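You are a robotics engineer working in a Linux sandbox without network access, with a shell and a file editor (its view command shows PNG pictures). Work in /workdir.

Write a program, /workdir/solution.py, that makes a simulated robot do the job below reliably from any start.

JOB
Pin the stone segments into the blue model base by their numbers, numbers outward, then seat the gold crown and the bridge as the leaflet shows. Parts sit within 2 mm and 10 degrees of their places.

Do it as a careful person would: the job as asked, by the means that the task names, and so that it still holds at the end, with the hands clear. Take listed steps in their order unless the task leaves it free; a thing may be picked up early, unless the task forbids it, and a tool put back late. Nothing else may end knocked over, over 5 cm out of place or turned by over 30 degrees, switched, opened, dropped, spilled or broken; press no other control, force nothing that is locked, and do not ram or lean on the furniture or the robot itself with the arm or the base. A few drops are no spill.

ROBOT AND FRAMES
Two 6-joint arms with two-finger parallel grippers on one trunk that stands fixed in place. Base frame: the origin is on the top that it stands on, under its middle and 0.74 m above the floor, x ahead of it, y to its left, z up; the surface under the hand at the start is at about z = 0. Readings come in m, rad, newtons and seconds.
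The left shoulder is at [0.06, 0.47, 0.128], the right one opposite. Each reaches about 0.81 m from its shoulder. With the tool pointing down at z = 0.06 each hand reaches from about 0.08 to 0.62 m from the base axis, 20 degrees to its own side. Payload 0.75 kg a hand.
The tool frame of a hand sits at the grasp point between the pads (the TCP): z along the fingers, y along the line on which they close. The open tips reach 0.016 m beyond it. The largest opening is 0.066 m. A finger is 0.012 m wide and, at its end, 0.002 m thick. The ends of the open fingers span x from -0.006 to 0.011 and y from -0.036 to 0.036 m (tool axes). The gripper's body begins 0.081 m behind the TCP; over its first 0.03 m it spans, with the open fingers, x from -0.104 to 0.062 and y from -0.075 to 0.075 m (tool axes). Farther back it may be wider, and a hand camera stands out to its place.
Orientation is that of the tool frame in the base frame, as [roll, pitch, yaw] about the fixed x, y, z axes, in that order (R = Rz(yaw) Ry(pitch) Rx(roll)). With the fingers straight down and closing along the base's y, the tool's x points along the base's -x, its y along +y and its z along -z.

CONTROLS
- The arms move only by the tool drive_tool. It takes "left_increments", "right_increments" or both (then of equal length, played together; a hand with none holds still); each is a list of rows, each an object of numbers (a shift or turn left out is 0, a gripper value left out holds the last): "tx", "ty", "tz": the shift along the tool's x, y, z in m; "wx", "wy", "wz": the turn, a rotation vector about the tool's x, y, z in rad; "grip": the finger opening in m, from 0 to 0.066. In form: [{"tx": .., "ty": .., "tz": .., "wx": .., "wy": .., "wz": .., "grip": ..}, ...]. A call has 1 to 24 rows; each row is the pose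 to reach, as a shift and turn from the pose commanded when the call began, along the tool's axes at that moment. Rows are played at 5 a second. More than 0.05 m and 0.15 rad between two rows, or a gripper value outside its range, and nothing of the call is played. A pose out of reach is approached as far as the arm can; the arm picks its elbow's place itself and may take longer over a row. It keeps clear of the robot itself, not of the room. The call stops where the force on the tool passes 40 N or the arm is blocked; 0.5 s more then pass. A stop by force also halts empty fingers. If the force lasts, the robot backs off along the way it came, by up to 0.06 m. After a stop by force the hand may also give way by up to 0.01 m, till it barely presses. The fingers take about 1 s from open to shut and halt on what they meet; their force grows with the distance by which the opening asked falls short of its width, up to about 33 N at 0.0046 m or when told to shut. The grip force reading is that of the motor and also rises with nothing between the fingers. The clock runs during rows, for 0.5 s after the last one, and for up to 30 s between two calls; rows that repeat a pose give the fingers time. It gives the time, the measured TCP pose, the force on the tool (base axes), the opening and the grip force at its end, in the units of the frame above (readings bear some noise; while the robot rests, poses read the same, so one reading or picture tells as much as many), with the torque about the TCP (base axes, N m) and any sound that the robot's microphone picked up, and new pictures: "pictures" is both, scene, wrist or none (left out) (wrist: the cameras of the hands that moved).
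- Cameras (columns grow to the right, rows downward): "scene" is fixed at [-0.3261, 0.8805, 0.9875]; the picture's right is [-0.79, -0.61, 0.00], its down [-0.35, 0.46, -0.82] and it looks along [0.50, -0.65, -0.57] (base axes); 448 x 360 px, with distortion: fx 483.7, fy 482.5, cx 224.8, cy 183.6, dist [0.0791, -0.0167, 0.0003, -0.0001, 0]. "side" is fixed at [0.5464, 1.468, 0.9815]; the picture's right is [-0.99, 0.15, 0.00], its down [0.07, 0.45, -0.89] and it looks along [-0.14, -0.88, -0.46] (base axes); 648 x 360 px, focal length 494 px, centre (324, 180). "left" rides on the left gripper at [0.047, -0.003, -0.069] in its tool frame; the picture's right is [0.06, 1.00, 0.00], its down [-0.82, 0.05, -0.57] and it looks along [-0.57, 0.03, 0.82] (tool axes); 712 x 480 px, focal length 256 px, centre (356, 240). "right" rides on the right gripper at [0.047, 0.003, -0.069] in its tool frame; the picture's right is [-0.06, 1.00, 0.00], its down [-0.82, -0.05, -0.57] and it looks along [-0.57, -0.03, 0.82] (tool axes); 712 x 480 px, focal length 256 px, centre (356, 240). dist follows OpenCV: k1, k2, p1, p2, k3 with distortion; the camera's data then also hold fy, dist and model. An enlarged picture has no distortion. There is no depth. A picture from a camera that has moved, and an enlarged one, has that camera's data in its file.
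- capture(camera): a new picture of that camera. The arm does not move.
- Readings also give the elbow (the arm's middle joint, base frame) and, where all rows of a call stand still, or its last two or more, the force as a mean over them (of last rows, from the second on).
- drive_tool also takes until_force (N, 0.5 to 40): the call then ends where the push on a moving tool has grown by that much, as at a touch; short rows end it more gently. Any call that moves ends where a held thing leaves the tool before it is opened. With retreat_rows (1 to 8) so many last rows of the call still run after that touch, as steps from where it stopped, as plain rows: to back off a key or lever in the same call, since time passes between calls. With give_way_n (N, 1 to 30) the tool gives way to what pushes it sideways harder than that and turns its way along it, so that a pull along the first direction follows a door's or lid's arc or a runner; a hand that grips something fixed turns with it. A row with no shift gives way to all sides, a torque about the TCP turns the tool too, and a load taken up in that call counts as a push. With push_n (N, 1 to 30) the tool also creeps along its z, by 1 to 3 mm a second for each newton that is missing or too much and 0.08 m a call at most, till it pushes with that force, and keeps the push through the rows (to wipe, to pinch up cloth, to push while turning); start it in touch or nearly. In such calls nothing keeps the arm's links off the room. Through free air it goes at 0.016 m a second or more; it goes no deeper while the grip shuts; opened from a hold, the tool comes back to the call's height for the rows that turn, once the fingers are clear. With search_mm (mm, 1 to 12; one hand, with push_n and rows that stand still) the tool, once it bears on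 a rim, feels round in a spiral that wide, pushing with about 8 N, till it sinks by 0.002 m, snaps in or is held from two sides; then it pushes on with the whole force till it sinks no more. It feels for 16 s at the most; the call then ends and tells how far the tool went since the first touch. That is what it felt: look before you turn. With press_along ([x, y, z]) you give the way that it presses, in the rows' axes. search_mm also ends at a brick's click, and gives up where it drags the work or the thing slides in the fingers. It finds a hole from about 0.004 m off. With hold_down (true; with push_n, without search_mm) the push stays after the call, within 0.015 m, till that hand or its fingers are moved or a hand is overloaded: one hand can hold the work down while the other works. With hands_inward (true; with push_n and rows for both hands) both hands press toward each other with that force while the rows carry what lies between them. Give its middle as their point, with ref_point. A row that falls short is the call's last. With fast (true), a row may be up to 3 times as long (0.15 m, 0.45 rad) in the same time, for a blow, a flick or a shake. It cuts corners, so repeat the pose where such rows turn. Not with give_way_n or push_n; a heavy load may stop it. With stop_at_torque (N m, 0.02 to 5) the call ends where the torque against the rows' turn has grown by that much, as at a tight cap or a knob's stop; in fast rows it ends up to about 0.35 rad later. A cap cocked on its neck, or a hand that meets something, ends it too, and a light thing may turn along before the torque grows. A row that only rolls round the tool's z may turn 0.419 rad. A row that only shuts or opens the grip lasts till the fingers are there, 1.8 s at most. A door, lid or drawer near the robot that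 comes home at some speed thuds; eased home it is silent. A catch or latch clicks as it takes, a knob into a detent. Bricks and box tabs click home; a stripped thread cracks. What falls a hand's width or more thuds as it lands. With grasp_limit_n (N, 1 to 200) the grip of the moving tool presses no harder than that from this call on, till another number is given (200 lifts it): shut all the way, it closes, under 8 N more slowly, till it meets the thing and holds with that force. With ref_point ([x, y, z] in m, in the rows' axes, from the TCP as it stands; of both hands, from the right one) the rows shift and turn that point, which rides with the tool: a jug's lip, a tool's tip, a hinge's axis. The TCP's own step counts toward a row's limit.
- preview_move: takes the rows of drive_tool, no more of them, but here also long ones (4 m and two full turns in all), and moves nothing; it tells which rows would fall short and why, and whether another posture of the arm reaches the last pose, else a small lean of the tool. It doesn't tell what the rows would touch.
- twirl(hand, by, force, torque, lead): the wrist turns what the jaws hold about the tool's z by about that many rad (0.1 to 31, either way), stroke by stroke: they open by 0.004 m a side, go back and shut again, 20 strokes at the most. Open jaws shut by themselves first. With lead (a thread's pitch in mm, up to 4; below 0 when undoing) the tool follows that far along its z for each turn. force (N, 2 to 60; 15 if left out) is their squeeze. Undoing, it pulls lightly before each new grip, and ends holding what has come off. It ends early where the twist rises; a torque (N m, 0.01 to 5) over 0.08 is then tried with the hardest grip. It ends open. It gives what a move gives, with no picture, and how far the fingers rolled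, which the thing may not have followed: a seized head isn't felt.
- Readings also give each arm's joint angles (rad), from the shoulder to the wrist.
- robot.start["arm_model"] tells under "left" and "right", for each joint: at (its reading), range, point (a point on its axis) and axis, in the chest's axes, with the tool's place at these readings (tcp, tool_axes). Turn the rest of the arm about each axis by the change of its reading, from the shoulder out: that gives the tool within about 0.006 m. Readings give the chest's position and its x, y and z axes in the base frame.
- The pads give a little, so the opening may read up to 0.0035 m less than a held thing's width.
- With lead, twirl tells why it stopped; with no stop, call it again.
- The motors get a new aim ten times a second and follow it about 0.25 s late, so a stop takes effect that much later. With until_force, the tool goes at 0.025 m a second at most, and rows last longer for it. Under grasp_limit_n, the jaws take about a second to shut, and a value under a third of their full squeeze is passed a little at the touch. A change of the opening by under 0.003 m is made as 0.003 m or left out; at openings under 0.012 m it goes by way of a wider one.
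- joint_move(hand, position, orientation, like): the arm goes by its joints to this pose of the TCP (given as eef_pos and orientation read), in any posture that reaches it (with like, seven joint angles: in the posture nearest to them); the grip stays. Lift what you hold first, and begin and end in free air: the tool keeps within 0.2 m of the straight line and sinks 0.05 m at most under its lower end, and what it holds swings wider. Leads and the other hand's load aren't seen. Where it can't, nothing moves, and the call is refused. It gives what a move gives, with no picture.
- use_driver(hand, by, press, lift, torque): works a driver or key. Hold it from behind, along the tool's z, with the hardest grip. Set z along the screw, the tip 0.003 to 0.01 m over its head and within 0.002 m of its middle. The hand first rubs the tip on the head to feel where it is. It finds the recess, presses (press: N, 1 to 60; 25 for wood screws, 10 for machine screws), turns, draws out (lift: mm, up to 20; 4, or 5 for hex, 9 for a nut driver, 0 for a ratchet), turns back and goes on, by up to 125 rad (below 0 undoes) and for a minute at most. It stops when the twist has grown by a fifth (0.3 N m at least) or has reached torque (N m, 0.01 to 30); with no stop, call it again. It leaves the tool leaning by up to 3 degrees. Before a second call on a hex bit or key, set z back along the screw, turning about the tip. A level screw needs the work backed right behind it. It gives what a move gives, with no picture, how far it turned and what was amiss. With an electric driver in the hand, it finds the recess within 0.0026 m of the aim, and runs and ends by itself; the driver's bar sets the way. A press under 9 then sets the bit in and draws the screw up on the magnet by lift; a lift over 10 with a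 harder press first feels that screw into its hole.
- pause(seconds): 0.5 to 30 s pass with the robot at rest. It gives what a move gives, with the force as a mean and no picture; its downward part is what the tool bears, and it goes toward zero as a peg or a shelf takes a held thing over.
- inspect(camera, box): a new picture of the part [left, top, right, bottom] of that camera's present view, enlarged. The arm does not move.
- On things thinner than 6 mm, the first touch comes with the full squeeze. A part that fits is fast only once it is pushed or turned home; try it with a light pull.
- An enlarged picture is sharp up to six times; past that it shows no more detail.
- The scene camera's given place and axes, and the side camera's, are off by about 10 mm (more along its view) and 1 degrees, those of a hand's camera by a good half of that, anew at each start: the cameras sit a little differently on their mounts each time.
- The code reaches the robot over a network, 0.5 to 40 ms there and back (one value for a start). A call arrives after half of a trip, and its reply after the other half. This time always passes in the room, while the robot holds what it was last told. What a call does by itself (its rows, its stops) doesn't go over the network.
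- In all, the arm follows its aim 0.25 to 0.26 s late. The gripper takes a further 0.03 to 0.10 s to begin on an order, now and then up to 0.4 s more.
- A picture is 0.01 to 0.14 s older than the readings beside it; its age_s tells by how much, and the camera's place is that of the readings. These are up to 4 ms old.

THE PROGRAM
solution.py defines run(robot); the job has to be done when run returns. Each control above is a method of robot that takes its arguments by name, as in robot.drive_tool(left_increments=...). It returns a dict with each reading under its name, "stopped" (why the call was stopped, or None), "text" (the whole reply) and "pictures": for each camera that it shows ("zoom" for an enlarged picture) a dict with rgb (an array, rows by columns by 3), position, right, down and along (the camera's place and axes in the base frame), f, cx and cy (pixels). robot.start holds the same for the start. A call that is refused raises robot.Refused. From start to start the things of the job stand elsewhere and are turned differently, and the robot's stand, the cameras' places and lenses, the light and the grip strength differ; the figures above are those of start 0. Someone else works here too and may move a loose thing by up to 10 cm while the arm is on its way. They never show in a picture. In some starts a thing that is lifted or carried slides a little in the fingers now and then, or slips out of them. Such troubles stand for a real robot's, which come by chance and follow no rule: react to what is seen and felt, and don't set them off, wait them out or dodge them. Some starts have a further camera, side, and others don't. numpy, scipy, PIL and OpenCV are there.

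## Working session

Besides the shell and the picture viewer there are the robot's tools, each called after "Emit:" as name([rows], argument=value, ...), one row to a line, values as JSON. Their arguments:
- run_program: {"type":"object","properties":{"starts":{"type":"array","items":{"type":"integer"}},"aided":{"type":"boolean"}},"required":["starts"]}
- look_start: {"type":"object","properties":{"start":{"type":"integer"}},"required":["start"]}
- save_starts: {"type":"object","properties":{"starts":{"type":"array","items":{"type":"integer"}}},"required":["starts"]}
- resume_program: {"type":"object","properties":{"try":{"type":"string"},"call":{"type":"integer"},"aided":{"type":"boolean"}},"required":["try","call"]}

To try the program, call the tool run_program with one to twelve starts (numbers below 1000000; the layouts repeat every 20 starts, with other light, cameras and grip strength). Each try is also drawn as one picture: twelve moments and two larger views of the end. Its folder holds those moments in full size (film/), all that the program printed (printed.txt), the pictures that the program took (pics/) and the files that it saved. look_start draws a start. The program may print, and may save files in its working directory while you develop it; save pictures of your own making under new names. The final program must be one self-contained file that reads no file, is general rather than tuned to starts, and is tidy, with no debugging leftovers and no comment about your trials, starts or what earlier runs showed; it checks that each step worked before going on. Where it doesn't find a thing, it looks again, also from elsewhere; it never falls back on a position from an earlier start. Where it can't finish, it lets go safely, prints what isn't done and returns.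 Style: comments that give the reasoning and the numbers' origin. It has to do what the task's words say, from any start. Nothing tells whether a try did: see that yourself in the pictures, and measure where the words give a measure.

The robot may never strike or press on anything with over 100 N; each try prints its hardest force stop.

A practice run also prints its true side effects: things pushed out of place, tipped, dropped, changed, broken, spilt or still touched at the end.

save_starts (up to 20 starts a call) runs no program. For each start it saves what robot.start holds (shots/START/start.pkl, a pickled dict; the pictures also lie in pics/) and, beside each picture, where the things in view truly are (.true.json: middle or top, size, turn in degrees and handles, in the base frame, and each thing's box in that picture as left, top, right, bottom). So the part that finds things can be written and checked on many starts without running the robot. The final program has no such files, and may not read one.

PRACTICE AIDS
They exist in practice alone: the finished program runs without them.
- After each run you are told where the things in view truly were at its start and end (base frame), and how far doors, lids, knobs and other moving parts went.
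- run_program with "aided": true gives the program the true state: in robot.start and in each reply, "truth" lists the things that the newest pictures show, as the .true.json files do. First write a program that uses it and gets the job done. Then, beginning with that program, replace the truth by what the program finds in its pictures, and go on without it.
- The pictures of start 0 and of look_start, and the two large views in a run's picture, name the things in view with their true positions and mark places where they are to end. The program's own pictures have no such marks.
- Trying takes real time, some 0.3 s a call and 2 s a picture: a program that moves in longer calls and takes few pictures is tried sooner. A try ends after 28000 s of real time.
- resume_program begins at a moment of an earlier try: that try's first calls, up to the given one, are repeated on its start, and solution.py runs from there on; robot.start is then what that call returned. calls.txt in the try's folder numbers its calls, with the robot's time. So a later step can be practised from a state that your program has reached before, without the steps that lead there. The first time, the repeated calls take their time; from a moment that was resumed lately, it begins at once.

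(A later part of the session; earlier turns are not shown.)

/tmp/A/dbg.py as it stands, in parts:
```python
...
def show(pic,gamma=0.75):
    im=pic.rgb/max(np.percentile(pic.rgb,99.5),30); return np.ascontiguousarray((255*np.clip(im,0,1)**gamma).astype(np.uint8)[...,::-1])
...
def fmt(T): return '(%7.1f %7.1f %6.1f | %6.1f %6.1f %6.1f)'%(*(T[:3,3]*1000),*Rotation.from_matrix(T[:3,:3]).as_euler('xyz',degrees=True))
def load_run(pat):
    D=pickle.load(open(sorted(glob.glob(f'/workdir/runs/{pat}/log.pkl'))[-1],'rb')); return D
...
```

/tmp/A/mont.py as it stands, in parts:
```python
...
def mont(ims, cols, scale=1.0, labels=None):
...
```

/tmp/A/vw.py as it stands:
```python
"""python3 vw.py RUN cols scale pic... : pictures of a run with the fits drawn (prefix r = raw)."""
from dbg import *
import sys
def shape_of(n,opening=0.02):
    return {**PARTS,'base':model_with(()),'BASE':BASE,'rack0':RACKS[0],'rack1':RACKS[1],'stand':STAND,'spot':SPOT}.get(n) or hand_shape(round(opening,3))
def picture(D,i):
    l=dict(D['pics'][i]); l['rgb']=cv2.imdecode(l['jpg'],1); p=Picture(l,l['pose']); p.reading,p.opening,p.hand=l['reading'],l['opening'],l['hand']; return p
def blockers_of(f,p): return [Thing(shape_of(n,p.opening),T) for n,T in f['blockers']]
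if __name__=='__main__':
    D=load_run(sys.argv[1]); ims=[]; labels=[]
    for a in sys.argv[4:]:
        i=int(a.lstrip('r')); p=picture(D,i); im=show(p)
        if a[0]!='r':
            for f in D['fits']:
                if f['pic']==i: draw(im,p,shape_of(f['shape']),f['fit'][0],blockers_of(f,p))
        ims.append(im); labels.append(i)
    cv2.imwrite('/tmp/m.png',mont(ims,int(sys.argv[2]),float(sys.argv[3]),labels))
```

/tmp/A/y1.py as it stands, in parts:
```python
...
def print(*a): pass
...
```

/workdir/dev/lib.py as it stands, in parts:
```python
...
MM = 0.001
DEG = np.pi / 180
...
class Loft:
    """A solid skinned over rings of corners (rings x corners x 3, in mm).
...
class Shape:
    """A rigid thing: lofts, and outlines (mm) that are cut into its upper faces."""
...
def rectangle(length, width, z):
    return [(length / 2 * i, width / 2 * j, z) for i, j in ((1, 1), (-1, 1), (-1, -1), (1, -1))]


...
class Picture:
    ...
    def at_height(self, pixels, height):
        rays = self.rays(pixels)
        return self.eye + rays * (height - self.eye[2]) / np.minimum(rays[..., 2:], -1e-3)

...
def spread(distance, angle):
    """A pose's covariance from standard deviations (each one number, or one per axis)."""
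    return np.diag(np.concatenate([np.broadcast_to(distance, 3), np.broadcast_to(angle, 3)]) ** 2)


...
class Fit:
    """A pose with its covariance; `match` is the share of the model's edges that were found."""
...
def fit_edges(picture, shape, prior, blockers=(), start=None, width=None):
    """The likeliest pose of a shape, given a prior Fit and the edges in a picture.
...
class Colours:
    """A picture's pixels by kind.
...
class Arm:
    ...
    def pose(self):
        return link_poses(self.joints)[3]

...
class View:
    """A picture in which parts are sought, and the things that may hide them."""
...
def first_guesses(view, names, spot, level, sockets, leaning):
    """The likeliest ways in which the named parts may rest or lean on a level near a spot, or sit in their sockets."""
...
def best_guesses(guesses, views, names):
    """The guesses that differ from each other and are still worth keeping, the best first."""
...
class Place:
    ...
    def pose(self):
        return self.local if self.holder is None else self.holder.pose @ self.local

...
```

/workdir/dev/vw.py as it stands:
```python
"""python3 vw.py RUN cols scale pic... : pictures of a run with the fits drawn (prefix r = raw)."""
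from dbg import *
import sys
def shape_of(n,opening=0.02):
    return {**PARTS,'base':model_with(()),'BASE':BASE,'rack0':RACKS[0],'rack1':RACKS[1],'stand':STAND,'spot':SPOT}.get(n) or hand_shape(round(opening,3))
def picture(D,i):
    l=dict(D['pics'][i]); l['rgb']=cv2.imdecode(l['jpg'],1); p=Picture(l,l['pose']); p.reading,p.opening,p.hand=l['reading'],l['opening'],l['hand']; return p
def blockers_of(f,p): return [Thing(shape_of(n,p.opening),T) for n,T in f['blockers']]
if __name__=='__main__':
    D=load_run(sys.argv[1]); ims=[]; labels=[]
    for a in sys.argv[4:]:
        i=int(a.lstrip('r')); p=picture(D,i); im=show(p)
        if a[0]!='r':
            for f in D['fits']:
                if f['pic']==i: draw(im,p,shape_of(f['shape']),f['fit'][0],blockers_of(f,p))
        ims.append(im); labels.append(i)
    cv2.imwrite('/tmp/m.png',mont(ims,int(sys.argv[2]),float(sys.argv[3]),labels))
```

```bash
cd /workdir/dev; cat src/k_recognition.py src/e_vision.py
```

```text
# ---------------------------------------------------------------------------
# Telling which part lies how
# ---------------------------------------------------------------------------

def resting(shape, down):
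    """The pose in which a shape rests on the level z = 0, with a way in its own axes downward."""
    pose = np.eye(4)
    pose[:3, :3] = Rotation.align_vectors([(0, 0, -1)], [down])[0].as_matrix()
    middle = carry(pose, shape.middle)
    return shift(-middle[0], -middle[1], -carry(pose, shape.corners)[:, 2].min()) @ pose


def rests(name):
    """The ways in which a part rests: upright, on an end (a cut face), on a side or upside down."""
    if name in SEGMENTS:
        left, right = (cut[2] * DEG for cut in CUTS[name])
        downs = [(0, 0, -1), (-np.cos(left), -np.sin(left), 0), (np.cos(right), np.sin(right), 0), (0, 1, 0),
                 (0, -1, 0)]
    elif name == "crown":
        downs = [(0, 0, -1), (1, 0, 0), (0, 1, 0), (0, 0, 1)]
    else:
        downs = [(0, 0, -1), (0, 1, 0), (0, -1, 0), (0, 0, 1)]
    return np.array([resting(PARTS[name], down) for down in downs])


def error_of(name, pose, goal):
    """How far (m, rad) a part's pose is from another; the crown looks the same after half a turn."""
    middle = shift(*PARTS[name].middle)
    halves = (0, np.pi) if name == "crown" else (0,)
    return min((gap_between(pose @ middle, goal @ middle @ turn("z", half)) for half in halves), key=lambda gap: gap[1])


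PAINTS = ("stone", "brass", "red", "gold", "white")


class View:
    """A picture in which parts are sought, and the things that may hide them."""

    def __init__(self, colours, others):
        self.picture = colours.picture
        self.blockers = [hand_in(self.picture)] + [thing for thing in others if in_sight(self.picture, thing)]
        red, blue = colours.red, colours.blueness
        warm = np.clip((red - blue - 0.25) / 0.2, 0, 1)
        crimson = np.clip((red + blue - 0.25) / 0.25, 0, 1) * warm
        yellow = np.clip((-blue - 1.45 * red) / 0.3, 0, 1) * warm
        # Metal may mirror the lamps, and then it is white.
        glare = 0.55 * ((colours.bright > 1.1 * colours.level) & ~colours.table)
        chances = {"stone": warm * (1 - crimson) * (1 - 0.6 * yellow), "red": 1.5 * crimson + 0.2 * warm,
                   "brass": np.maximum(warm * (1 - crimson) * (0.6 + 0.6 * yellow), glare),
                   "gold": np.maximum(1.3 * yellow, glare),
                   "white": (np.hypot(red - 0.18, blue + 0.12) < 0.13) & (colours.bright > 0.6 * colours.level)}
        known = covered(self.picture, [thing for thing in self.blockers if thing.shape in PARTS.values()])
        # From -1 to about 1: how much a pixel speaks against or for each paint.
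        self.odds = np.dstack([(2 * chances[paint] - 1) * (colours.free & ~known)
                               for paint in PAINTS]).astype(np.float32)

    def likely_poses(self, shape, poses, reach):
        """Slides each pose by up to `reach` over its level, to where the colours suit it best.

        Returns the poses and their scores, in square millimetres that suit.
        """
        picture, grain = self.picture, 0.8 * MM
        middles = carry(poses, shape.middle)
        shrink = 1 / (grain * picture.scale_at(middles.mean(0)))
        half, slack = int(shape.radius / grain) + 2, int(reach / grain) + 1
        used = sorted({PAINTS.index(loft.paint) for loft in shape.lofts})
        odds = cv2.resize(self.odds[..., used], None, fx=shrink, fy=shrink, interpolation=cv2.INTER_AREA)
        masks = np.eye(len(PAINTS) + 1, dtype=np.float32)[:, 1:][:, used]
        centres = picture.pixels(middles)
        corners = [(picture.pixels(carry(poses, loft.outer_corners)) - centres[:, None]) * shrink + half
                   for loft in shape.lofts]
        orders = paint_order(shape, poses, picture.eye)
        poses, scores = poses.copy(), np.zeros(len(poses))
        for i, centre in enumerate(centres):
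            labels = painted(shape, [each[i] for each in corners], orders[i], (2 * half + 1,) * 2)
            window = cv2.warpAffine(odds, np.c_[np.eye(2), half + slack + 0.5 - (centre + 0.5) * shrink],
                                    (2 * (half + slack) + 1,) * 2)
            _, scores[i], _, place = cv2.minMaxLoc(cv2.matchTemplate(window, masks[labels], cv2.TM_CCORR))
            pixel = centre + (np.array(place) - slack) / shrink
            poses[i, :3, 3] += picture.at_height(pixel, middles[i, 2]) - middles[i]
        return poses, scores * (grain / MM) ** 2

    def colour_score(self, shape, pose):
        """The square millimetres of the picture that suit a shape's paints, less those that don't."""
        picture = self.picture
        corners = [picture.pixels(carry(pose, loft.outer_corners)) for loft in shape.lofts]
        labels = painted(shape, corners, paint_order(shape, pose, picture.eye), picture.size)[::2, ::2]
        inside = labels > 0
        return 4 * self.odds[::2, ::2][inside, labels[inside] - 1].sum() / (MM * picture.scale_at(pose[:3, 3])) ** 2

    def digit_match(self, number, pose):
        """How like its number (up to 1) a segment's outer face looks; None if that does not show."""
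        x, z = np.meshgrid(np.arange(3.125, -3.2, -0.25), np.arange(9.725, 1.4, -0.25))
        face = carry(pose, np.column_stack([x.ravel(), np.full(x.size, PROFILE[0][0] + 0.2), z.ravel()]) * MM)
        picture, pixels = self.picture, self.picture.pixels(face)
        if unit(picture.eye - face.mean(0)) @ pose[:3, 1] < 0.25 or not picture.holds(pixels).all():
            return None
        if hidden(picture, face[::7], self.blockers).mean() > 0.15:
            return None
        patch = sample(picture.rgb[..., 0], pixels.reshape(*x.shape, 2))
        if patch.std() < 0.12 * patch.mean():
            return 0.0
        return cv2.matchTemplate(-patch, cv2.resize(DIGITS[number], None, fx=2, fy=2), cv2.TM_CCOEFF_NORMED).max()


def in_sight(picture, thing):
    """Whether any of a thing may lie within a picture's frame."""
    way = thing.middle - picture.eye
    distance = np.linalg.norm(way)
    axis, corner = unit(picture.rays([picture.size / 2, (0, 0)]))
    spanned = np.arcsin(min(thing.shape.radius / distance, 1))
    return np.arccos(way @ axis / distance) < 1.2 * np.arccos(axis @ corner) + spanned


def paint_order(shape, poses, eye):
    """A shape's lofts from the farthest to the nearest."""
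    return np.argsort(-np.linalg.norm(carry(poses, [loft.corners.mean(0) for loft in shape.lofts]) - eye, axis=-1))


def painted(shape, corners, order, size):
    """An image of the paints' numbers (from 1), given the pixels of each loft's corners."""
    labels = np.zeros(size[::-1], np.uint8)
    for index in order:
        outline = cv2.convexHull((corners[index] * 8).astype(np.int32))
        cv2.fillConvexPoly(labels, outline, 1 + PAINTS.index(shape.lofts[index].paint), shift=3)
    return labels


@dataclass(eq=False)
class Guess:
    """A part in a pose, and how well that explains the views so far."""
    name: object
    fit: Fit
    score: float = 0.0
    matches: list = field(default_factory=list)
    read: bool = False      # its number has been seen where it should be

    def weigh(self, views):
        """Fits it to the views that it has not met yet."""
        for view in views[len(self.matches):]:
            # Pictures from different postures agree to about 0.4 mm.
            prior = Fit(self.fit.pose, self.fit.cov + spread(0.4 * MM, 0.4 * DEG))
            self.fit = fit_edges(view.picture, PARTS[self.name], prior, view.blockers)
            self.matches.append(self.fit.match)
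            # The right shape finds over 0.9 of its edges and a wrong one about 0.7; the right
            # digit matches by 0.9 and a wrong one by 0.6. The weights make these as telling as the colours.
            self.score += view.colour_score(PARTS[self.name], self.fit.pose) + 200 * (self.fit.match - 1)
            digit = view.digit_match(self.name, self.fit.pose) if self.name in SEGMENTS else None
            if digit is not None:
                self.score += 250 * (max(digit, 0.4) - 0.7)
                self.read |= digit > 0.78
        return self

    def differs(self, other):
        return self.name != other.name or error_of(self.name, self.fit.pose, other.fit.pose)[1] > 25 * DEG


def first_guesses(view, names, spot, level, sockets, leaning):
    """The likeliest ways in which the named parts may rest or lean on a level near a spot, or sit in their sockets."""
    yaws = turn("z", np.arange(30) * 12 * DEG)
    leans = [turn(axis, angle) for axis in "xy" for angle in (-0.4, 0.4)] if leaning else [np.eye(4)]
    found = []
    for name in names:
        for rest, lean in product(rests(name), leans):
            rest = resting(PARTS[name], -(lean @ rest)[2, :3])
            poses, scores = view.likely_poses(PARTS[name], shift(*spot[:2], level) @ yaws @ rest, 14 * MM)
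            peaks = np.flatnonzero((scores >= np.roll(scores, 1)) & (scores > np.roll(scores, -1)))
            found += [(scores[i], name, poses[i]) for i in peaks]
        near = [pose for pose in sockets(name) if np.linalg.norm((pose[:3, 3] - spot)[:2]) < 25 * MM]
        if near:
            poses, scores = view.likely_poses(PARTS[name], np.array(near), 3 * MM)
            found += [(score, name, pose) for score, pose in zip(scores, poses)]
    found.sort(key=lambda guess: -guess[0])
    return [Guess(name, Fit(pose, spread(1.2 * MM, 5 * DEG)))
            for score, name, pose in found[:32] if score > 0.7 * found[0][0]]


def look_alikes(guess, names):
    """The guesses with the same body in the same place, but another number or the other side out."""
    halves = (0, np.pi) if guess.name in (1, 2, 7, 8, 9, "bridge") else (0,)
    family = next((family for family in ((1, 2, 7, 8, 9), (4, 5, 6)) if guess.name in family), (guess.name,))
    return [Guess(name, Fit(guess.fit.pose @ turn("z", half), spread(0.8 * MM, 3 * DEG)))
            for name in family if name in names for half in halves]


def best_guesses(guesses, views, names):
    """The guesses that differ from each other and are still worth keeping, the best first."""
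    guesses = [guess.weigh(views) for guess in guesses]
    guesses += [guess.weigh(views) for guess in look_alikes(max(guesses, key=lambda guess: guess.score), names)]
    kept = []
    for guess in sorted(guesses, key=lambda guess: -guess.score):
        if not kept or (guess.score > kept[0].score - 120 and all(guess.differs(other) for other in kept)):
            kept.append(guess)
    return kept[:12]


# ---------------------------------------------------------------------------
# Pictures, and fitting a model's edges to them
# ---------------------------------------------------------------------------

class Picture:
    """A picture of the hand camera and the camera's pose (x right, y down, z along)."""

    def __init__(self, data, pose):
        self.raw = data["rgb"]  # dev
        self.rgb = cv2.GaussianBlur(data["rgb"].astype(np.float32), (0, 0), 0.8)
        self.size = np.array(self.rgb.shape[1::-1])
        self.f, self.centre = data["f"], np.array([data["cx"], data["cy"]]) - 0.5
        self.pose = pose

    @property
    def eye(self):
        return self.pose[:3, 3]

    def pixels(self, points):
        local = (points - self.eye) @ self.pose[:3, :3]
        return self.centre + self.f * local[..., :2] / np.maximum(local[..., 2:], 1e-3)

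    def rays(self, pixels):
        flat = (np.asarray(pixels, float) - self.centre) / self.f
        return np.concatenate([flat, np.ones_like(flat[..., :1])], -1) @ self.pose[:3, :3].T

    def at_height(self, pixels, height):
        rays = self.rays(pixels)
        return self.eye + rays * (height - self.eye[2]) / np.minimum(rays[..., 2:], -1e-3)

    def scale_at(self, point):
        """Pixels per metre at a point."""
        return self.f / ((point - self.eye) @ self.pose[:3, 2])

    def holds(self, pixels, border=0):
        return ((pixels >= border) & (pixels <= self.size - 1 - border)).all(-1)


def sample(image, pixels):
    pixels = pixels.astype(np.float32)
    return cv2.remap(image, pixels[..., 0], pixels[..., 1], cv2.INTER_LINEAR, borderMode=cv2.BORDER_REPLICATE)


def spread(distance, angle):
    """A pose's covariance from standard deviations (each one number, or one per axis)."""
    return np.diag(np.concatenate([np.broadcast_to(distance, 3), np.broadcast_to(angle, 3)]) ** 2)


@dataclass
class Fit:
    """A pose with its covariance; `match` is the share of the model's edges that were found."""
    pose: np.ndarray
    cov: np.ndarray
    match: float = 0.0
    count: int = 0


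def hidden(picture, points, blockers):
    """Which points lie behind, or within half a millimetre of, any of some Things."""
    behind = np.zeros(len(points), bool)
    for blocker in blockers:
        back = inverse(blocker.pose)
        for loft in blocker.shape.lofts:
            behind |= hidden_by(loft, carry(back, picture.eye), carry(back, points), 0.5 * MM)
    return behind


class EdgeSearch:
    """The colour steps in a picture across the edges that a shape shows in a pose."""

    def __init__(self, picture, shape, pose, blockers):
        shown, across = shape.shown_edges(carry(inverse(pose), picture.eye))
        points = carry(pose, shape.points[shown])
        keep = picture.holds(picture.pixels(points), 3) & ~hidden(picture, points, blockers)
        self.picture, self.shown = picture, shown[keep]
        self.local, self.trust = shape.points[self.shown], shape.trust[self.shown]
        self.pixels = picture.pixels(points[keep])
        sight = unit(points[keep] - picture.eye)
        across = across[keep] @ pose[:3, :3].T
        across -= sight * (across * sight).sum(1, keepdims=True)
        self.normals = unit((across @ picture.pose[:3, :3])[:, :2])

    def scan(self, reach):
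        """Finds the steps within so many pixels of each sample."""
        steps = np.arange(-reach - 2, reach + 3.0)
        line = self.pixels[:, None] + steps[:, None] * self.normals[:, None]
        along = (self.normals[:, ::-1] * (1, -1))[:, None]
        colour = sum(sample(self.picture.rgb, line + k * along) for k in (-2, 0, 2)) / 3
        slope = np.linalg.norm(colour[:, 2:] - colour[:, :-2], axis=2)
        before, here, after = slope[:, :-2], slope[:, 1:-1], slope[:, 2:]
        # A step counts in full from about a tenth of the brightness on; 2 grey levels are grain.
        contrast = np.maximum(here - 2, 0) / (colour[:, 2:-2].mean(2) + 15)
        self.strength = np.where((here >= before) & (here > after), contrast / (contrast + 0.08), 0)
        peak = 0.5 * (before - after) / np.minimum(before - 2 * here + after, -1e-6)
        self.offsets = steps[2:-2] + np.clip(peak, -1, 1)

    def motion(self, pose):
        """How far each sample lies across its edge in a pose, and the Jacobian of that."""
        picture = self.picture
        points = carry(pose, self.local)
        pixels = picture.pixels(points)
        depth = (points - picture.eye) @ picture.pose[:3, 2]
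        inward = -(self.normals * (pixels - picture.centre)).sum(1)
        pull = np.column_stack([picture.f * self.normals, inward]) / depth[:, None] @ picture.pose[:3, :3].T
        return ((pixels - self.pixels) * self.normals).sum(1), np.hstack([pull, np.cross(points - pose[:3, 3], pull)])

    def nearest(self, moved, width):
        """For each sample, the way to the best step about so many pixels off, and its weight."""
        miss = self.offsets - moved[:, None]
        worth = self.strength * np.exp(-0.5 * (miss / width) ** 2)
        best = worth.argmax(1)
        rows = np.arange(len(best))
        return miss[rows, best], worth[rows, best]

    def contrasts(self, pose, slides):
        """How strong the steps are within 0.6 mm of the samples (0 to 1), for each of some shifts of the pose."""
        pixels = self.picture.pixels(carry(pose, self.local) + slides[:, None])
        across = 0.6 * MM * self.picture.scale_at(pose[:3, 3]) * self.normals
        one, other = (sample(self.picture.rgb, pixels + side * across) for side in (1, -1))
        contrast = np.linalg.norm(one - other, axis=2) / ((one + other).mean(2) / 2 + 15)
        return contrast / (contrast + 0.15) @ self.trust / self.trust.sum()

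    def best_slide(self, reach):
        """The shift in the picture that lays the most samples on steps."""
        blur = max(1.0, reach / 12)
        worth = cv2.GaussianBlur(self.strength.astype(np.float32), (0, 0), blur, sigmaY=0.01)
        grid = np.arange(-reach, reach + 0.1, blur)
        slides = np.array([s for s in product(grid, grid) if np.hypot(*s) <= reach])
        column = np.round(slides @ self.normals.T).astype(int) + reach
        total = worth[np.arange(len(worth)), column] @ self.trust
        return slides[np.argmax(total * np.exp(-0.15 * (slides ** 2).sum(1) / reach ** 2))]


def fit_edges(picture, shape, prior, blockers=(), start=None, width=None):
    """The likeliest pose of a shape, given a prior Fit and the edges in a picture.

    Blockers are the Things that may stand in front of it. The search begins at `start`
    and so many pixels wide, if these are given; else as the prior tells.
    """
    pose = prior.pose if start is None else start
    knowledge = np.linalg.inv(prior.cov)
    scale = picture.scale_at(pose[:3, 3])
    # Edges are found to half a pixel, and the models hold to about 0.08 mm.
    noise = np.hypot(0.5, 0.08 * MM * scale)
    cov = prior.cov
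    for _ in range(3):
        search = EdgeSearch(picture, shape, pose, blockers)
        if len(search.shown) < 12:
            return Fit(prior.pose, prior.cov)
        moved, jacobian = search.motion(pose)
        if width is None:
            doubt = np.sqrt(np.einsum("ni,ij,nj->n", jacobian, cov, jacobian)).mean()
            width = np.clip(doubt, 2 * noise, 30)
            if start is None and doubt > 3 * noise:
                reach = int(min(3 * doubt, 90))
                search.scan(reach)
                slide = picture.pose[:3, :2] @ search.best_slide(reach) / scale
                pose = nudged(pose, np.r_[slide, 0, 0, 0])
                width = max(0.35 * width, 2 * noise)
                continue
        search.scan(int(3 * width + 2))
        for _ in range(7):
            moved, jacobian = search.motion(pose)
            miss, worth = search.nearest(moved, width)
            # Neighbouring samples share their errors, so a whole outline counts as about 40.
            weight = worth * search.trust / np.hypot(noise, 0.3 * width) ** 2 * min(0.3, 80 / len(miss))
            cov = np.linalg.inv(knowledge + jacobian.T @ (weight[:, None] * jacobian))
            pose = nudged(pose, cov @ (jacobian.T @ (weight * miss) + knowledge @ step_between(pose, prior.pose)))
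            width = max(0.8 * width, 1.5 * noise)
    worth = search.nearest(search.motion(pose)[0], 1.5 * noise)[1]
    return Fit(pose, cov, np.average(np.minimum(worth / 0.4, 1), weights=search.trust), len(worth))
```

```bash
cd /workdir/dev; for s in 40 43 45 47 50 53 56 59; do echo "--- $s"; grep -E "view (crown|bridge)|DROPPED|grip .* of (10|9)\." ../runs/036_start$s/dev.txt | cut -c1-130 | head -24; done; cat dbg.py | head -60; cat off.py
```

```text
--- 40
 634  889s p169  grip 9.4 of 10.6 19.9
 641  900s p170 DROPPED crown (183.0 -183.6 76.3 | 169.7 11.5 158.3)
 664  925s p177  view crown [0.83] 112 16 False
 667  931s p178  view crown [0.76 0.92] 201 41 False
 671  939s p179  view crown [0.8  0.94 0.89] 319 57 False
 674  945s p180  view crown [0.8  0.94 0.9  0.9 ] 468 39 False
 687  969s p181  grip 9.4 of 9.9 20.6
 714 1015s p186  grip 9.4 of 9.9 20.2
 758 1068s p197  view crown [0.92] 141 15 False
 761 1073s p198  view crown [0.79 0.93] 249 12 False
 765 1081s p199  view crown [0.92 0.94 0.94] 472 67 False
 774 1094s p200  grip 9.4 of 10.6 19.9
 808 1135s p209  grip 9.2 of 10.6 19.2
 816 1147s p210 DROPPED bridge (126.3 -180.8 51.2 | 154.4 8.4 139.8)
 841 1180s p217  view bridge [0.92] 215 84 False
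 845 1187s p218  view bridge [0.92 0.86] 332 999 False
 877 1235s p223  grip 9.2 of 10.6 21.1
--- 43
 705  924s p174  grip 9.3 of 10.6 18.3
 712  933s p175 DROPPED crown (336.0 -312.8 50.1 | 160.8 -31.9 148.7)
 736  961s p182  view crown [0.92] 91 4 False
 739  967s p183  view crown [0.92 0.97] 225 62 False
 753  988s p184  grip 9.3 of 9.9 18.5
 781 1028s p188  grip 9.1 of 10.6 18.0
 815 1064s p198  grip 9.1 of 10.6 19.4
 822 1074s p199 DROPPED bridge (379.6 -448.3 52.5 | 155.2 -28.9 -121.2)
 846 1103s p206  view bridge [0.93] 210 57 False
 849 1109s p207  view bridge [0.93 0.97] 447 114 False
 973 1270s p232  grip 9.1 of 10.6 18.6
--- 45
 696  951s p165  grip 9.4 of 10.6 18.0
 703  961s p166 DROPPED crown (346.5 -466.8 59.6 | -176.3 23.7 -172.8)
 752 1021s p181  view crown [0.95] 113 8 False
 756 1029s p182  view crown [0.95 0.96] 258 7 False
 761 1042s p183  view crown [0.95 0.96 0.94] 431 31 False
 764 1047s p184  view crown [0.95 0.96 0.94 0.96] 561 52 False
 780 1073s p185  grip 9.4 of 10.6 17.8
 824 1128s p198  view crown [0.96] 114 16 False
 827 1133s p199  view crown [0.96 1.  ] 282 57 False
 830 1138s p200  view crown [0.96 1.   0.98] 447 79 False
 844 1163s p201  grip 9.2 of 9.9 18.8
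 869 1194s p205  grip 9.0 of 9.9 18.2
 892 1226s p209  grip 9.4 of 10.6 17.7
 926 1269s p218  grip 9.4 of 10.6 17.6
 934 1281s p219 DROPPED bridge (328.8 -326.7 62.7 | 165.0 -37.0 -114.4)
 964 1319s p228  view bridge [0.85] 177 10 False
 968 1328s p229  view bridge [0.87 0.96] 338 97 False
 971 1335s p230  view bridge [0.42] 130 6 False
 974 1341s p231  view bridge [0.44 0.27] 249 23 False
--- 47
1076 1409s p237  grip 9.4 of 10.6 19.7
1083 1419s p238 DROPPED crown (382.8 -496.7 61.5 | -159.1 -24.1 -96.1)
1341 1763s p313  grip 9.4 of 10.6 20.2
1349 1775s p314 DROPPED bridge (305.8 -187.5 63.4 | 178.6 29.9 -138.3)
1383 1821s p324  view bridge [0.93] 217 61 False
1387 1828s p325  view bridge [0.93 0.92] 434 82 False
--- 50
 597  838s p159  grip 9.4 of 10.6 18.9
 604  847s p160 DROPPED crown (305.8 -298.2 58.1 | -174.1 32.4 153.2)
 647  897s p173  view crown [1.] 118 7 False
 651  904s p174  view crown [0.97 0.99] 246 48 False
 655  910s p175  view crown [0.97 0.99 0.95] 377 68 False
 669  928s p176  grip 9.4 of 10.6 18.5
 714  980s p189  view crown [0.99] 135 24 False
 718  988s p190  view crown [0.99 0.92] 291 33 False
 721  992s p191  view crown [0.99 0.92 0.96] 445 46 False
 724  997s p192  view crown [0.99 0.92 0.96 0.95] 621 63 False
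 735 1014s p193  grip 9.4 of 10.6 19.6
 773 1060s p202  grip 9.1 of 10.6 18.8
 780 1069s p203 DROPPED bridge (358.9 -289.0 73.1 | -155.0 -1.9 -102.4)
 806 1097s p211  view bridge [0.86] 249 96 False
 809 1103s p212  view bridge [0.86 0.86] 393 999 False
 841 1149s p217  grip 9.1 of 10.6 18.8
--- 53
 621  868s p161  grip 9.2 of 10.6 20.7
 629  880s p162 DROPPED crown (429.6 -387.9 52.4 | -163.0 34.6 -173.1)
 653  908s p169  view crown [1.] 164 17 False
 656  913s p170  view crown [1.   0.86] 271 18 False
 659  918s p171  view crown [1.   0.86 0.95] 399 14 False
 663  925s p172  view crown [1.   0.86 0.95 0.95] 524 12 False
 674  943s p173  grip 9.5 of 10.6 20.3
 847 1147s p216  view crown [1.] 136 43 False
 850 1153s p217  view crown [0.99 0.87] 280 59 False
 853 1156s p218  view crown [0.99 0.91 0.93] 450 83 False
 863 1171s p219  grip 9.5 of 10.6 18.7
1036 1378s p259  view crown [0.91] 102 13 False
1039 1383s p260  view crown [0.89 0.97] 223 14 False
1042 1387s p261  view crown [0.89 0.97 0.9 ] 343 32 False
1045 1392s p262  view crown [0.89 0.97 0.9  0.95] 496 41 False
1057 1411s p263  grip 9.0 of 9.9 21.1
1157 1531s p296  view crown [0.31] -124 3 False
1160 1537s p297  view crown [0.28 0.38] -244 1 False
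1193 1579s p306  grip 9.0 of 10.6 20.2
1200 1589s p307 DROPPED bridge (410.8 -470.4 65.7 | -173.0 -5.7 145.6)
1227 1622s p315  view crown [0.34] -125 0 False
1230 1629s p316  view crown [0.24 0.43] -303 8 False
1234 1639s p317  view crown [0.32] -130 0 False
1238 1649s p318  view crown [0.26 0.48] -236 13 False
--- 56
 631  868s p161  grip 9.2 of 10.6 16.9
 638  878s p162 DROPPED crown (173.9 -164.6 62.1 | 161.9 15.9 159.9)
 662  904s p169  view crown [0.91] 116 7 False
 665  910s p170  view crown [0.85 0.89] 219 12 False
 668  915s p171  view crown [0.85 0.93 0.94] 350 3 False
 671  920s p172  view crown [0.85 0.93 0.94 0.94] 452 3 False
 682  937s p173  grip 9.6 of 10.6 17.2
 722  988s p182  grip 9.2 of 10.6 17.5
 730  999s p183 DROPPED bridge (430.8 -444.1 62.9 | 176.5 26.8 129.5)
 754 1026s p190  view bridge [0.91] 230 45 False
 757 1031s p191  view bridge [0.91 0.92] 480 106 False
 760 1035s p192  view bridge [0.08] 111 2 False
 764 1044s p193  view bridge [0.12 0.11] -225 5 False
--- 59
 746 1014s p189  grip 9.3 of 10.6 20.2
 753 1025s p190 DROPPED crown (359.9 -257.3 65.3 | -175.5 -25.7 -135.5)
 777 1052s p197  view crown [0.99] 115 18 False
 780 1056s p198  view crown [0.99 0.99] 273 46 False
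 783 1060s p199  view crown [1.   0.99 0.96] 437 61 False
 795 1078s p200  grip 9.0 of 9.9 19.5
 821 1112s p204  grip 9.0 of 9.9 18.1
 847 1146s p208  grip 9.3 of 10.6 20.3
 884 1195s p217  grip 9.3 of 10.6 18.6
 892 1207s p218 DROPPED bridge (350.0 -279.3 52.7 | 163.5 -13.4 166.6)
 938 1257s p232  view bridge [0.95] 212 51 False
 941 1262s p233  view bridge [0.95 0.95] 362 81 False
 988 1324s p243  view bridge [0.88] 228 70 False
 991 1328s p244  view bridge [0.88 0.87] 352 91 False
1003 1345s p245  grip 9.0 of 10.6 20.0
from lib import *
import pickle, json, glob, time
from mont import mont
np.set_printoptions(precision=3, suppress=True, linewidth=200)
def given_pose(c):
    M=np.stack([c['right'],c['down'],c['along']],1); u,s,vt=np.linalg.svd(M); T=np.eye(4); T[:3,:3]=u@vt; T[:3,3]=c['position']; return T
def tool_of(r):
    T=shift(*r['right_eef_pos']); T[:3,:3]=Rotation.from_euler('xyz',r['right_orientation']).as_matrix(); return T
def show(pic,gamma=0.75):
    im=pic.rgb/max(np.percentile(pic.rgb,99.5),30); return np.ascontiguousarray((255*np.clip(im,0,1)**gamma).astype(np.uint8)[...,::-1])
def draw(im,pic,shape,pose,blockers=(),col=(255,0,0)):
    s=EdgeSearch(pic,shape,pose,blockers)
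    for u in s.pixels: cv2.circle(im,(int(round(u[0]*4)),int(round(u[1]*4))),4,col,-1,cv2.LINE_AA,2)
    return im
def fmt(T): return '(%7.1f %7.1f %6.1f | %6.1f %6.1f %6.1f)'%(*(T[:3,3]*1000),*Rotation.from_matrix(T[:3,:3]).as_euler('xyz',degrees=True))
def load_run(pat):
    D=pickle.load(open(sorted(glob.glob(f'/workdir/runs/{pat}/log.pkl'))[-1],'rb')); return D
def pic_of(l,D,offsets=None,camera=None):
    offsets=D.get('offsets',np.zeros(6)) if offsets is None else offsets; camera=D.get('camera',D['given']) if camera is None else camera
    p=Picture(l,link_poses(l['reading']+offsets)[3]@camera); p.reading=l['reading']; p.opening=l['opening']; p.hand=link_poses(l['reading']+offsets)[3]; return p
"""offline access to snapshots"""
from dbg import *
import lib
exec(open('/workdir/dev/xdev.py').read().split('_look=Arm.look')[0].replace('def fmt','def _fmt').replace('def dev(','def _dev(').replace('def devfit(','def _devfit('))
_x=open('/workdir/dev/xdev.py').read(); exec('class Tap: pass\n'+_x[_x.index('import io, base64'):_x.index('_follow=Arm.follow')])
def snap(run,call=None,tag=None):
    D=load_run(run)
    if call is None: call=[k for k,v in D['snaps'].items() if v[0]==tag][0]
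    return restore(base64.b64encode(D['snaps'][call][1]),None)
```

```bash
cd /workdir/dev; cat > t_crown.py <<'E'
from vw import *
SETS={40:[(177,178,179,180),(197,198,199)],43:[(182,183)],45:[(181,182,183,184),(198,199,200)],50:[(173,174,175),(189,190,191,192)],53:[(169,170,171,172),(216,217,218),(259,260,261,262)],56:[(169,170,171,172)],59:[(197,198,199)]}
if __name__=='__main__':
    ims=[];labels=[]
    for s,sets in SETS.items():
        D=load_run('036_start%d'%s)
        for ids in sets:
            for k in range(4):
                if k<len(ids):
                    p=picture(D,ids[k]); im=show(p); 
                    c=Colours(p,D.get('tint')) if False else None
                    r=p.rgb; y=(np.log(r[...,1]+5)-np.log(r[...,2]+5))>0.6
                    n,l,st,ce=cv2.connectedComponentsWithStats(y.astype(np.uint8)); 
                    j=1+st[1:,4].argmax() if n>1 else 0
                    h=int(p.f*0.0085/0.12*1.0); x0,y0=ce[j]
                    crop=cv2.warpAffine(im,np.array([[80/h,0,80-x0*80/h],[0,80/h,80-y0*80/h]]),(160,160),flags=cv2.INTER_CUBIC)
                    ims.append(crop); labels.append('%d/%d'%(s,ids[k]))
                else: ims.append(np.zeros((160,160,3),np.uint8)); labels.append('')
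    cv2.imwrite('/tmp/m.png',mont(ims,8,1.0,labels))
E
python3 t_crown.py
```

```text
(no output)
```

View /tmp/m.png

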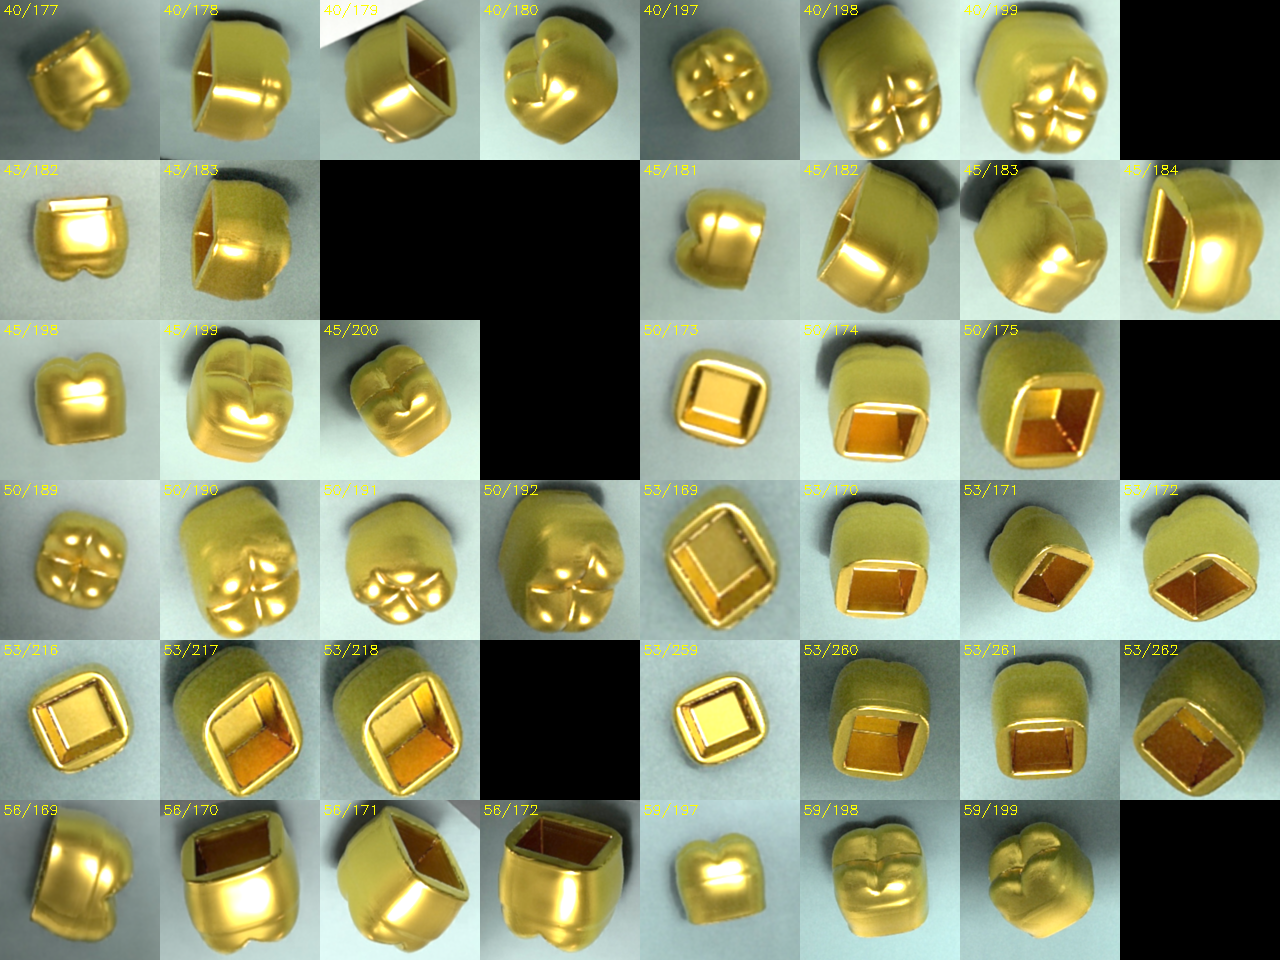

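```bash
cd /workdir/dev; cat src/f_colours.py | head -50; python3 - <<'E'
from vw import *
D=load_run('036_start53'); print(D.keys()); print({k:v[0] for k,v in D['snaps'].items() if k>600 and k<900})
print([ (f['pic'],f['shape']) for f in D['fits'] if 165<f['pic']<176])
E
grep -n "def nudged" -A12 src/b_geometry.py; grep -n "def gap_between" -A8 src/b_geometry.py
```

```text
# ---------------------------------------------------------------------------
# Colours, told apart by their tint against the table's, which cancels the light's cast
# ---------------------------------------------------------------------------

def tints(rgb):
    """The logarithms of red over green and of blue over green."""
    logs = np.log(rgb + 4)
    return np.stack([logs[..., 0] - logs[..., 1], logs[..., 2] - logs[..., 1]], -1)


def outline_mask(picture, points, grow=0):
    """The pixels within the convex outline of points."""
    mask = np.zeros(picture.size[::-1], np.uint8)
    outline = cv2.convexHull(np.clip(picture.pixels(points) * 8, -1e5, 1e5).round().astype(np.int32))
    cv2.fillConvexPoly(mask, outline, 1, shift=3)
    if grow:
        cv2.polylines(mask, [outline], True, 1, int(2 * grow), shift=3)
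    return mask > 0


def regions(mask, least=1):
    """The pixels (column, row) of each connected region of a mask, the largest first."""
    count, labels, stats, _ = cv2.connectedComponentsWithStats(mask.astype(np.uint8))
    found = []
    for label in sorted(range(1, count), key=lambda i: -stats[i, 4]):
        left, top, width, height, area = stats[label]
        if area >= least:
            found.append(np.argwhere(labels[top:top + height, left:left + width] == label)[:, ::-1] + (left, top))
    return found


def all_pixels(picture):
    return np.stack(np.meshgrid(*map(np.arange, picture.size)), -1)


def opened(mask, size=3):
    return cv2.morphologyEx(mask.astype(np.uint8), cv2.MORPH_OPEN, np.ones((size, size), np.uint8)) > 0


def hand_mask(picture):
    """The pixels that the fingers and their load cover, with a wide rim."""
    mask = np.zeros(picture.size[::-1], bool)
    for corners in [loft.corners for loft in hand_shape(round(picture.opening, 3)).lofts] + [picture.load]:
        if len(corners):
            mask |= outline_mask(picture, carry(picture.hand, corners), 3 * MM * picture.f / 0.1)
    if picture.opening < 55 * MM:
        # Then the knuckles show on both sides, from about 30 degrees off the fingers' direction on.
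        rays = picture.rays(all_pixels(picture)) @ picture.hand[:3, :3]
dict_keys(['lines', 'pics', 'fits', 'calls', 'time', 'truth', 'truths', 'moves', 'snaps', 'dropped', 'given', 'camera', 'offsets', 'tint', 'wall', 'free', 'things'])
{608: 'install crown', 631: 'trouble', 663: 'install crown', 682: 'insert crown', 729: 'trouble', 747: 'install crown', 758: 'insert crown', 801: 'trouble', 822: 'trouble', 853: 'install crown', 871: 'insert crown'}
[(167, 'base'), (173, 'crown'), (174, 'crown'), (175, 'crown')]
39:def nudged(pose, step):
40-    """The pose shifted by step[:3] and turned about its own origin by step[3:], in the outer axes."""
41-    moved = np.array(pose)
42-    moved[..., :3, :3] = Rotation.from_rotvec(step[3:]).as_matrix() @ pose[..., :3, :3]
43-    moved[..., :3, 3] += step[:3]
44-    return moved
45-
46-
47-def step_between(start, end):
48-    """The step with which nudged() leads from start to end."""
49-    spin = Rotation.from_matrix(end[..., :3, :3] @ np.swapaxes(start[..., :3, :3], -1, -2))
50-    return np.concatenate([end[..., :3, 3] - start[..., :3, 3], spin.as_rotvec()], -1)
51-
53:def gap_between(one, other):
54-    """The distance and the angle between two poses."""
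55-    step = step_between(one, other)
56-    return np.linalg.norm(step[..., :3], axis=-1), np.linalg.norm(step[..., 3:], axis=-1)
57-
58-
59-def unit(vectors):
60-    return vectors / np.maximum(np.linalg.norm(vectors, axis=-1, keepdims=True), 1e-12)
61-
```

```bash
cd /workdir/dev; cat > t_crown2.py <<'E'
from vw import *
import lib
from t_crown import SETS
def views_of(D,ids):
    out=[]
    for i in ids:
        p=picture(D,i); p.load=np.zeros((0,3)); out.append(View(Colours(p,D['tint']),[]))
    return out
def spot_of(views):
    p=views[0].picture
    return p.at_height(p.size/2,0.012)
def mouth(L,W): return Shape([Loft([rectangle(L,W,z) for z in (0,0.02)],'gold')])
if __name__=='__main__':
  for s,ids in [(53,(216,217,218)),(53,(259,260,261,262)),(50,(173,174,175)),(53,(169,170,171,172))]:
    D=load_run('036_start%d'%s); V=views_of(D,ids); sp=spot_of(V)
    g=first_guesses(V[0],['crown'],sp,0.0,lambda n:[],False)
    g=best_guesses(g,V,['crown'])
    print(s,ids)
    for x in g[:5]: print('  ',round(x.score),np.round(x.matches,2),fmt(x.fit.pose))
    up=[x for x in g if x.fit.pose[2,2]<-0.9]
    for x in up[:2]:
        best=[]
        for L in np.arange(5.6,8.1,0.2):
            for W in np.arange(5.6,8.1,0.2):
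                m=[fit_edges(v.picture,mouth(L,W),Fit(x.fit.pose,spread(0.3*MM,2*DEG))).match for v in V[:3]]
                best.append((np.mean(m),round(L,1),round(W,1)))
        print('   ',fmt(x.fit.pose),[(round(a,2),b,c) for a,b,c in sorted(best)[::-1][:4]])
E
time python3 t_crown2.py 2>&1 | sed 's/np.float64//g'
```

```text
53 (216, 217, 218)
   382 [0.85 0.9  0.95] (  390.6  -571.9    3.5 |  -91.4    2.9 -112.2)
   358 [0.83 0.88 0.91] (  393.2  -573.1    5.8 |  179.3   -1.7 -125.5)
   356 [0.77 0.86 0.84] (  393.2  -573.1   -0.6 |    3.6   -1.2   52.9)
   340 [0.78 0.93 0.95] (  391.7  -576.0    2.8 |  -70.5   88.4   -9.9)
   333 [0.85 0.88 0.84] (  395.3  -570.3    3.3 |  -92.3    4.4  148.8)
    (  393.2  -573.1    5.8 |  179.3   -1.7 -125.5) [((0.99), (6.8), (7.6)), ((0.98), (6.8), (7.8)), ((0.98), (7.0), (7.8)), ((0.97), (6.6), (7.6))]
    (  393.7  -573.1    6.3 |  179.4   -2.8  156.8) [((0.96), (8.0), (6.8)), ((0.96), (6.8), (7.2)), ((0.96), (6.8), (7.0)), ((0.96), (6.8), (6.4))]
53 (259, 260, 261, 262)
   462 [0.86 0.98 0.98 0.99] (  397.5  -567.3    6.7 |  178.8    0.0 -134.3)
   444 [0.93 0.85 0.89 0.95] (  398.0  -567.5   -0.4 |    3.4    0.8 -133.5)
   409 [0.82 0.94 0.79 0.89] (  400.3  -569.3    3.0 |  -88.2   -2.0   52.2)
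   382 [0.75 0.95 0.88 0.97] (  394.6  -564.8    3.7 |  -90.7   -0.3 -133.3)
   344 [0.8  0.82 0.74 0.88] (  400.2  -569.4    3.2 |  -82.9   86.3   60.3)
    (  397.5  -567.3    6.7 |  178.8    0.0 -134.3) [((1.0), (6.2), (7.6)), ((1.0), (6.4), (8.0)), ((0.99), (6.4), (7.4)), ((0.99), (6.2), (8.0))]
50 (173, 174, 175)
   317 [0.99 0.85 0.87] (  302.1  -393.8    6.4 | -171.1   86.1    8.8)
   293 [0.93 0.78 0.86] (  298.7  -393.5    9.4 | -178.0    5.2   88.1)
   279 [0.92 0.87 0.79] (  299.2  -389.9    5.4 |  -89.3    0.7  179.5)
   259 [0.96 0.79 0.78] (  302.5  -393.7    5.4 |  -91.3    0.4   85.2)
   234 [0.81 0.71 0.75] (  295.4  -394.5    6.0 |   53.3   84.6   63.4)
    (  298.7  -393.5    9.4 | -178.0    5.2   88.1) [((0.96), (8.0), (6.6)), ((0.96), (7.6), (6.4)), ((0.95), (8.0), (6.4)), ((0.95), (7.6), (6.2))]
    (  298.5  -393.9    8.3 |  178.8    0.8 -171.4) [((0.86), (7.6), (8.0)), ((0.86), (6.4), (7.8)), ((0.85), (7.4), (8.0)), ((0.84), (7.8), (7.8))]
53 (169, 170, 171, 172)
   501 [0.99 0.83 0.95 0.96] (  406.2  -426.5    0.4 |    1.6    1.6  -51.1)
   491 [1.   0.84 1.   0.99] (  406.0  -427.0    7.5 |  177.3   -0.1  128.1)
   450 [0.9  0.84 0.79 0.98] (  408.8  -425.0    4.1 |  -87.8   -0.5  130.7)
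   440 [0.96 0.81 0.95 0.88] (  408.4  -429.9    3.9 |  -88.0   -4.0   40.9)
   402 [0.95 0.89 0.76 0.91] (  404.1  -424.1    3.9 |  -93.4   -4.4 -143.1)
    (  406.0  -427.0    7.5 |  177.3   -0.1  128.1) [((1.0), (6.2), (7.4)), ((1.0), (6.2), (6.6)), ((0.99), (6.2), (7.0)), ((0.99), (6.4), (7.4))]
real	0m35.665s
user	0m35.109s
sys	0m0.455s
```

```bash
cd /workdir/dev; sed -n 50,82p src/f_colours.py; cat > t_crown3.py <<'E'
from t_crown2 import *
ims=[];labels=[]
for s,sets in SETS.items():
    D=load_run('036_start%d'%s)
    for ids in sets:
        for k in range(4):
            if k<len(ids):
                p=picture(D,ids[k]); p.load=np.zeros((0,3)); c=Colours(p,D['tint'])
                r=p.rgb; y=(np.log(r[...,1]+5)-np.log(r[...,2]+5))>0.6
                n,l,st,ce=cv2.connectedComponentsWithStats(y.astype(np.uint8)); j=1+st[1:,4].argmax() if n>1 else 0
                im=cv2.applyColorMap((np.clip(c.red/1.0,0,1)*255).astype(np.uint8),cv2.COLORMAP_JET)
                h=int(p.f*0.0085/0.12*1.0); x0,y0=ce[j]
                ims.append(cv2.warpAffine(im,np.array([[60/h,0,60-x0*60/h],[0,60/h,60-y0*60/h]]),(120,120))); labels.append('%d/%d'%(s,ids[k]))
            else: ims.append(np.zeros((120,120,3),np.uint8)); labels.append('')
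cv2.imwrite('/tmp/m.png',mont(ims,8,1.0,labels))
E
python3 t_crown3.py
```

```text
        rays = picture.rays(all_pixels(picture)) @ picture.hand[:3, :3]
        mask |= (-rays[..., 0] > 0.55 * rays[..., 2]) & (abs(rays[..., 1]) > 0.25 * rays[..., 2])
    return mask


def table_tint(picture):
    """The middle tint of the table, which fills most of the ground in front of the robot."""
    ground = picture.at_height(all_pixels(picture), 0)
    near = (abs(ground[..., :2] - (0.25, -0.25)) < (0.13, 0.25)).all(-1) & ~hand_mask(picture)
    return np.median(tints(picture.rgb[near]), axis=0)


class Colours:
    """A picture's pixels by kind.

    Against the table, grey and white are tinted about (0.12, 0.05), the stone (0.35, -0.38),
    brass (0.25, -0.65), gold (0.3, -1.1), porcelain (0.17, -0.05), the stumps (0.9, 0) and the base (-0.15, 0.25).
    """

    def __init__(self, picture, tint):
        self.picture = picture
        red, blue = self.red, self.blueness = np.moveaxis(tints(picture.rgb) - tint, -1, 0)
        self.free = ~hand_mask(picture)
        self.bright = picture.rgb.max(2)
        greenish = self.free & (np.hypot(red + 0.03, blue + 0.01) < 0.095)
        self.level = np.percentile(self.bright[greenish], 70) if greenish.sum() > 500 else np.median(self.bright)
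        self.table = greenish & (self.bright > 0.3 * self.level)
        self.warm = (red - blue > 0.36) & (self.bright > 0.15 * self.level)
        self.porcelain = (np.hypot(red - 0.18, blue + 0.12) < 0.115) & (self.bright > 0.6 * self.level)
        self.blue = self.free & (blue - red > 0.25) & (red < -0.03) & (self.bright > 0.3 * self.level)
        grey = self.free & ~self.table & (np.hypot(red - 0.13, blue - 0.03) < 0.17)
        self.pale = grey & (self.bright > 0.85 * self.level)
        self.dark = grey & ~self.pale
```

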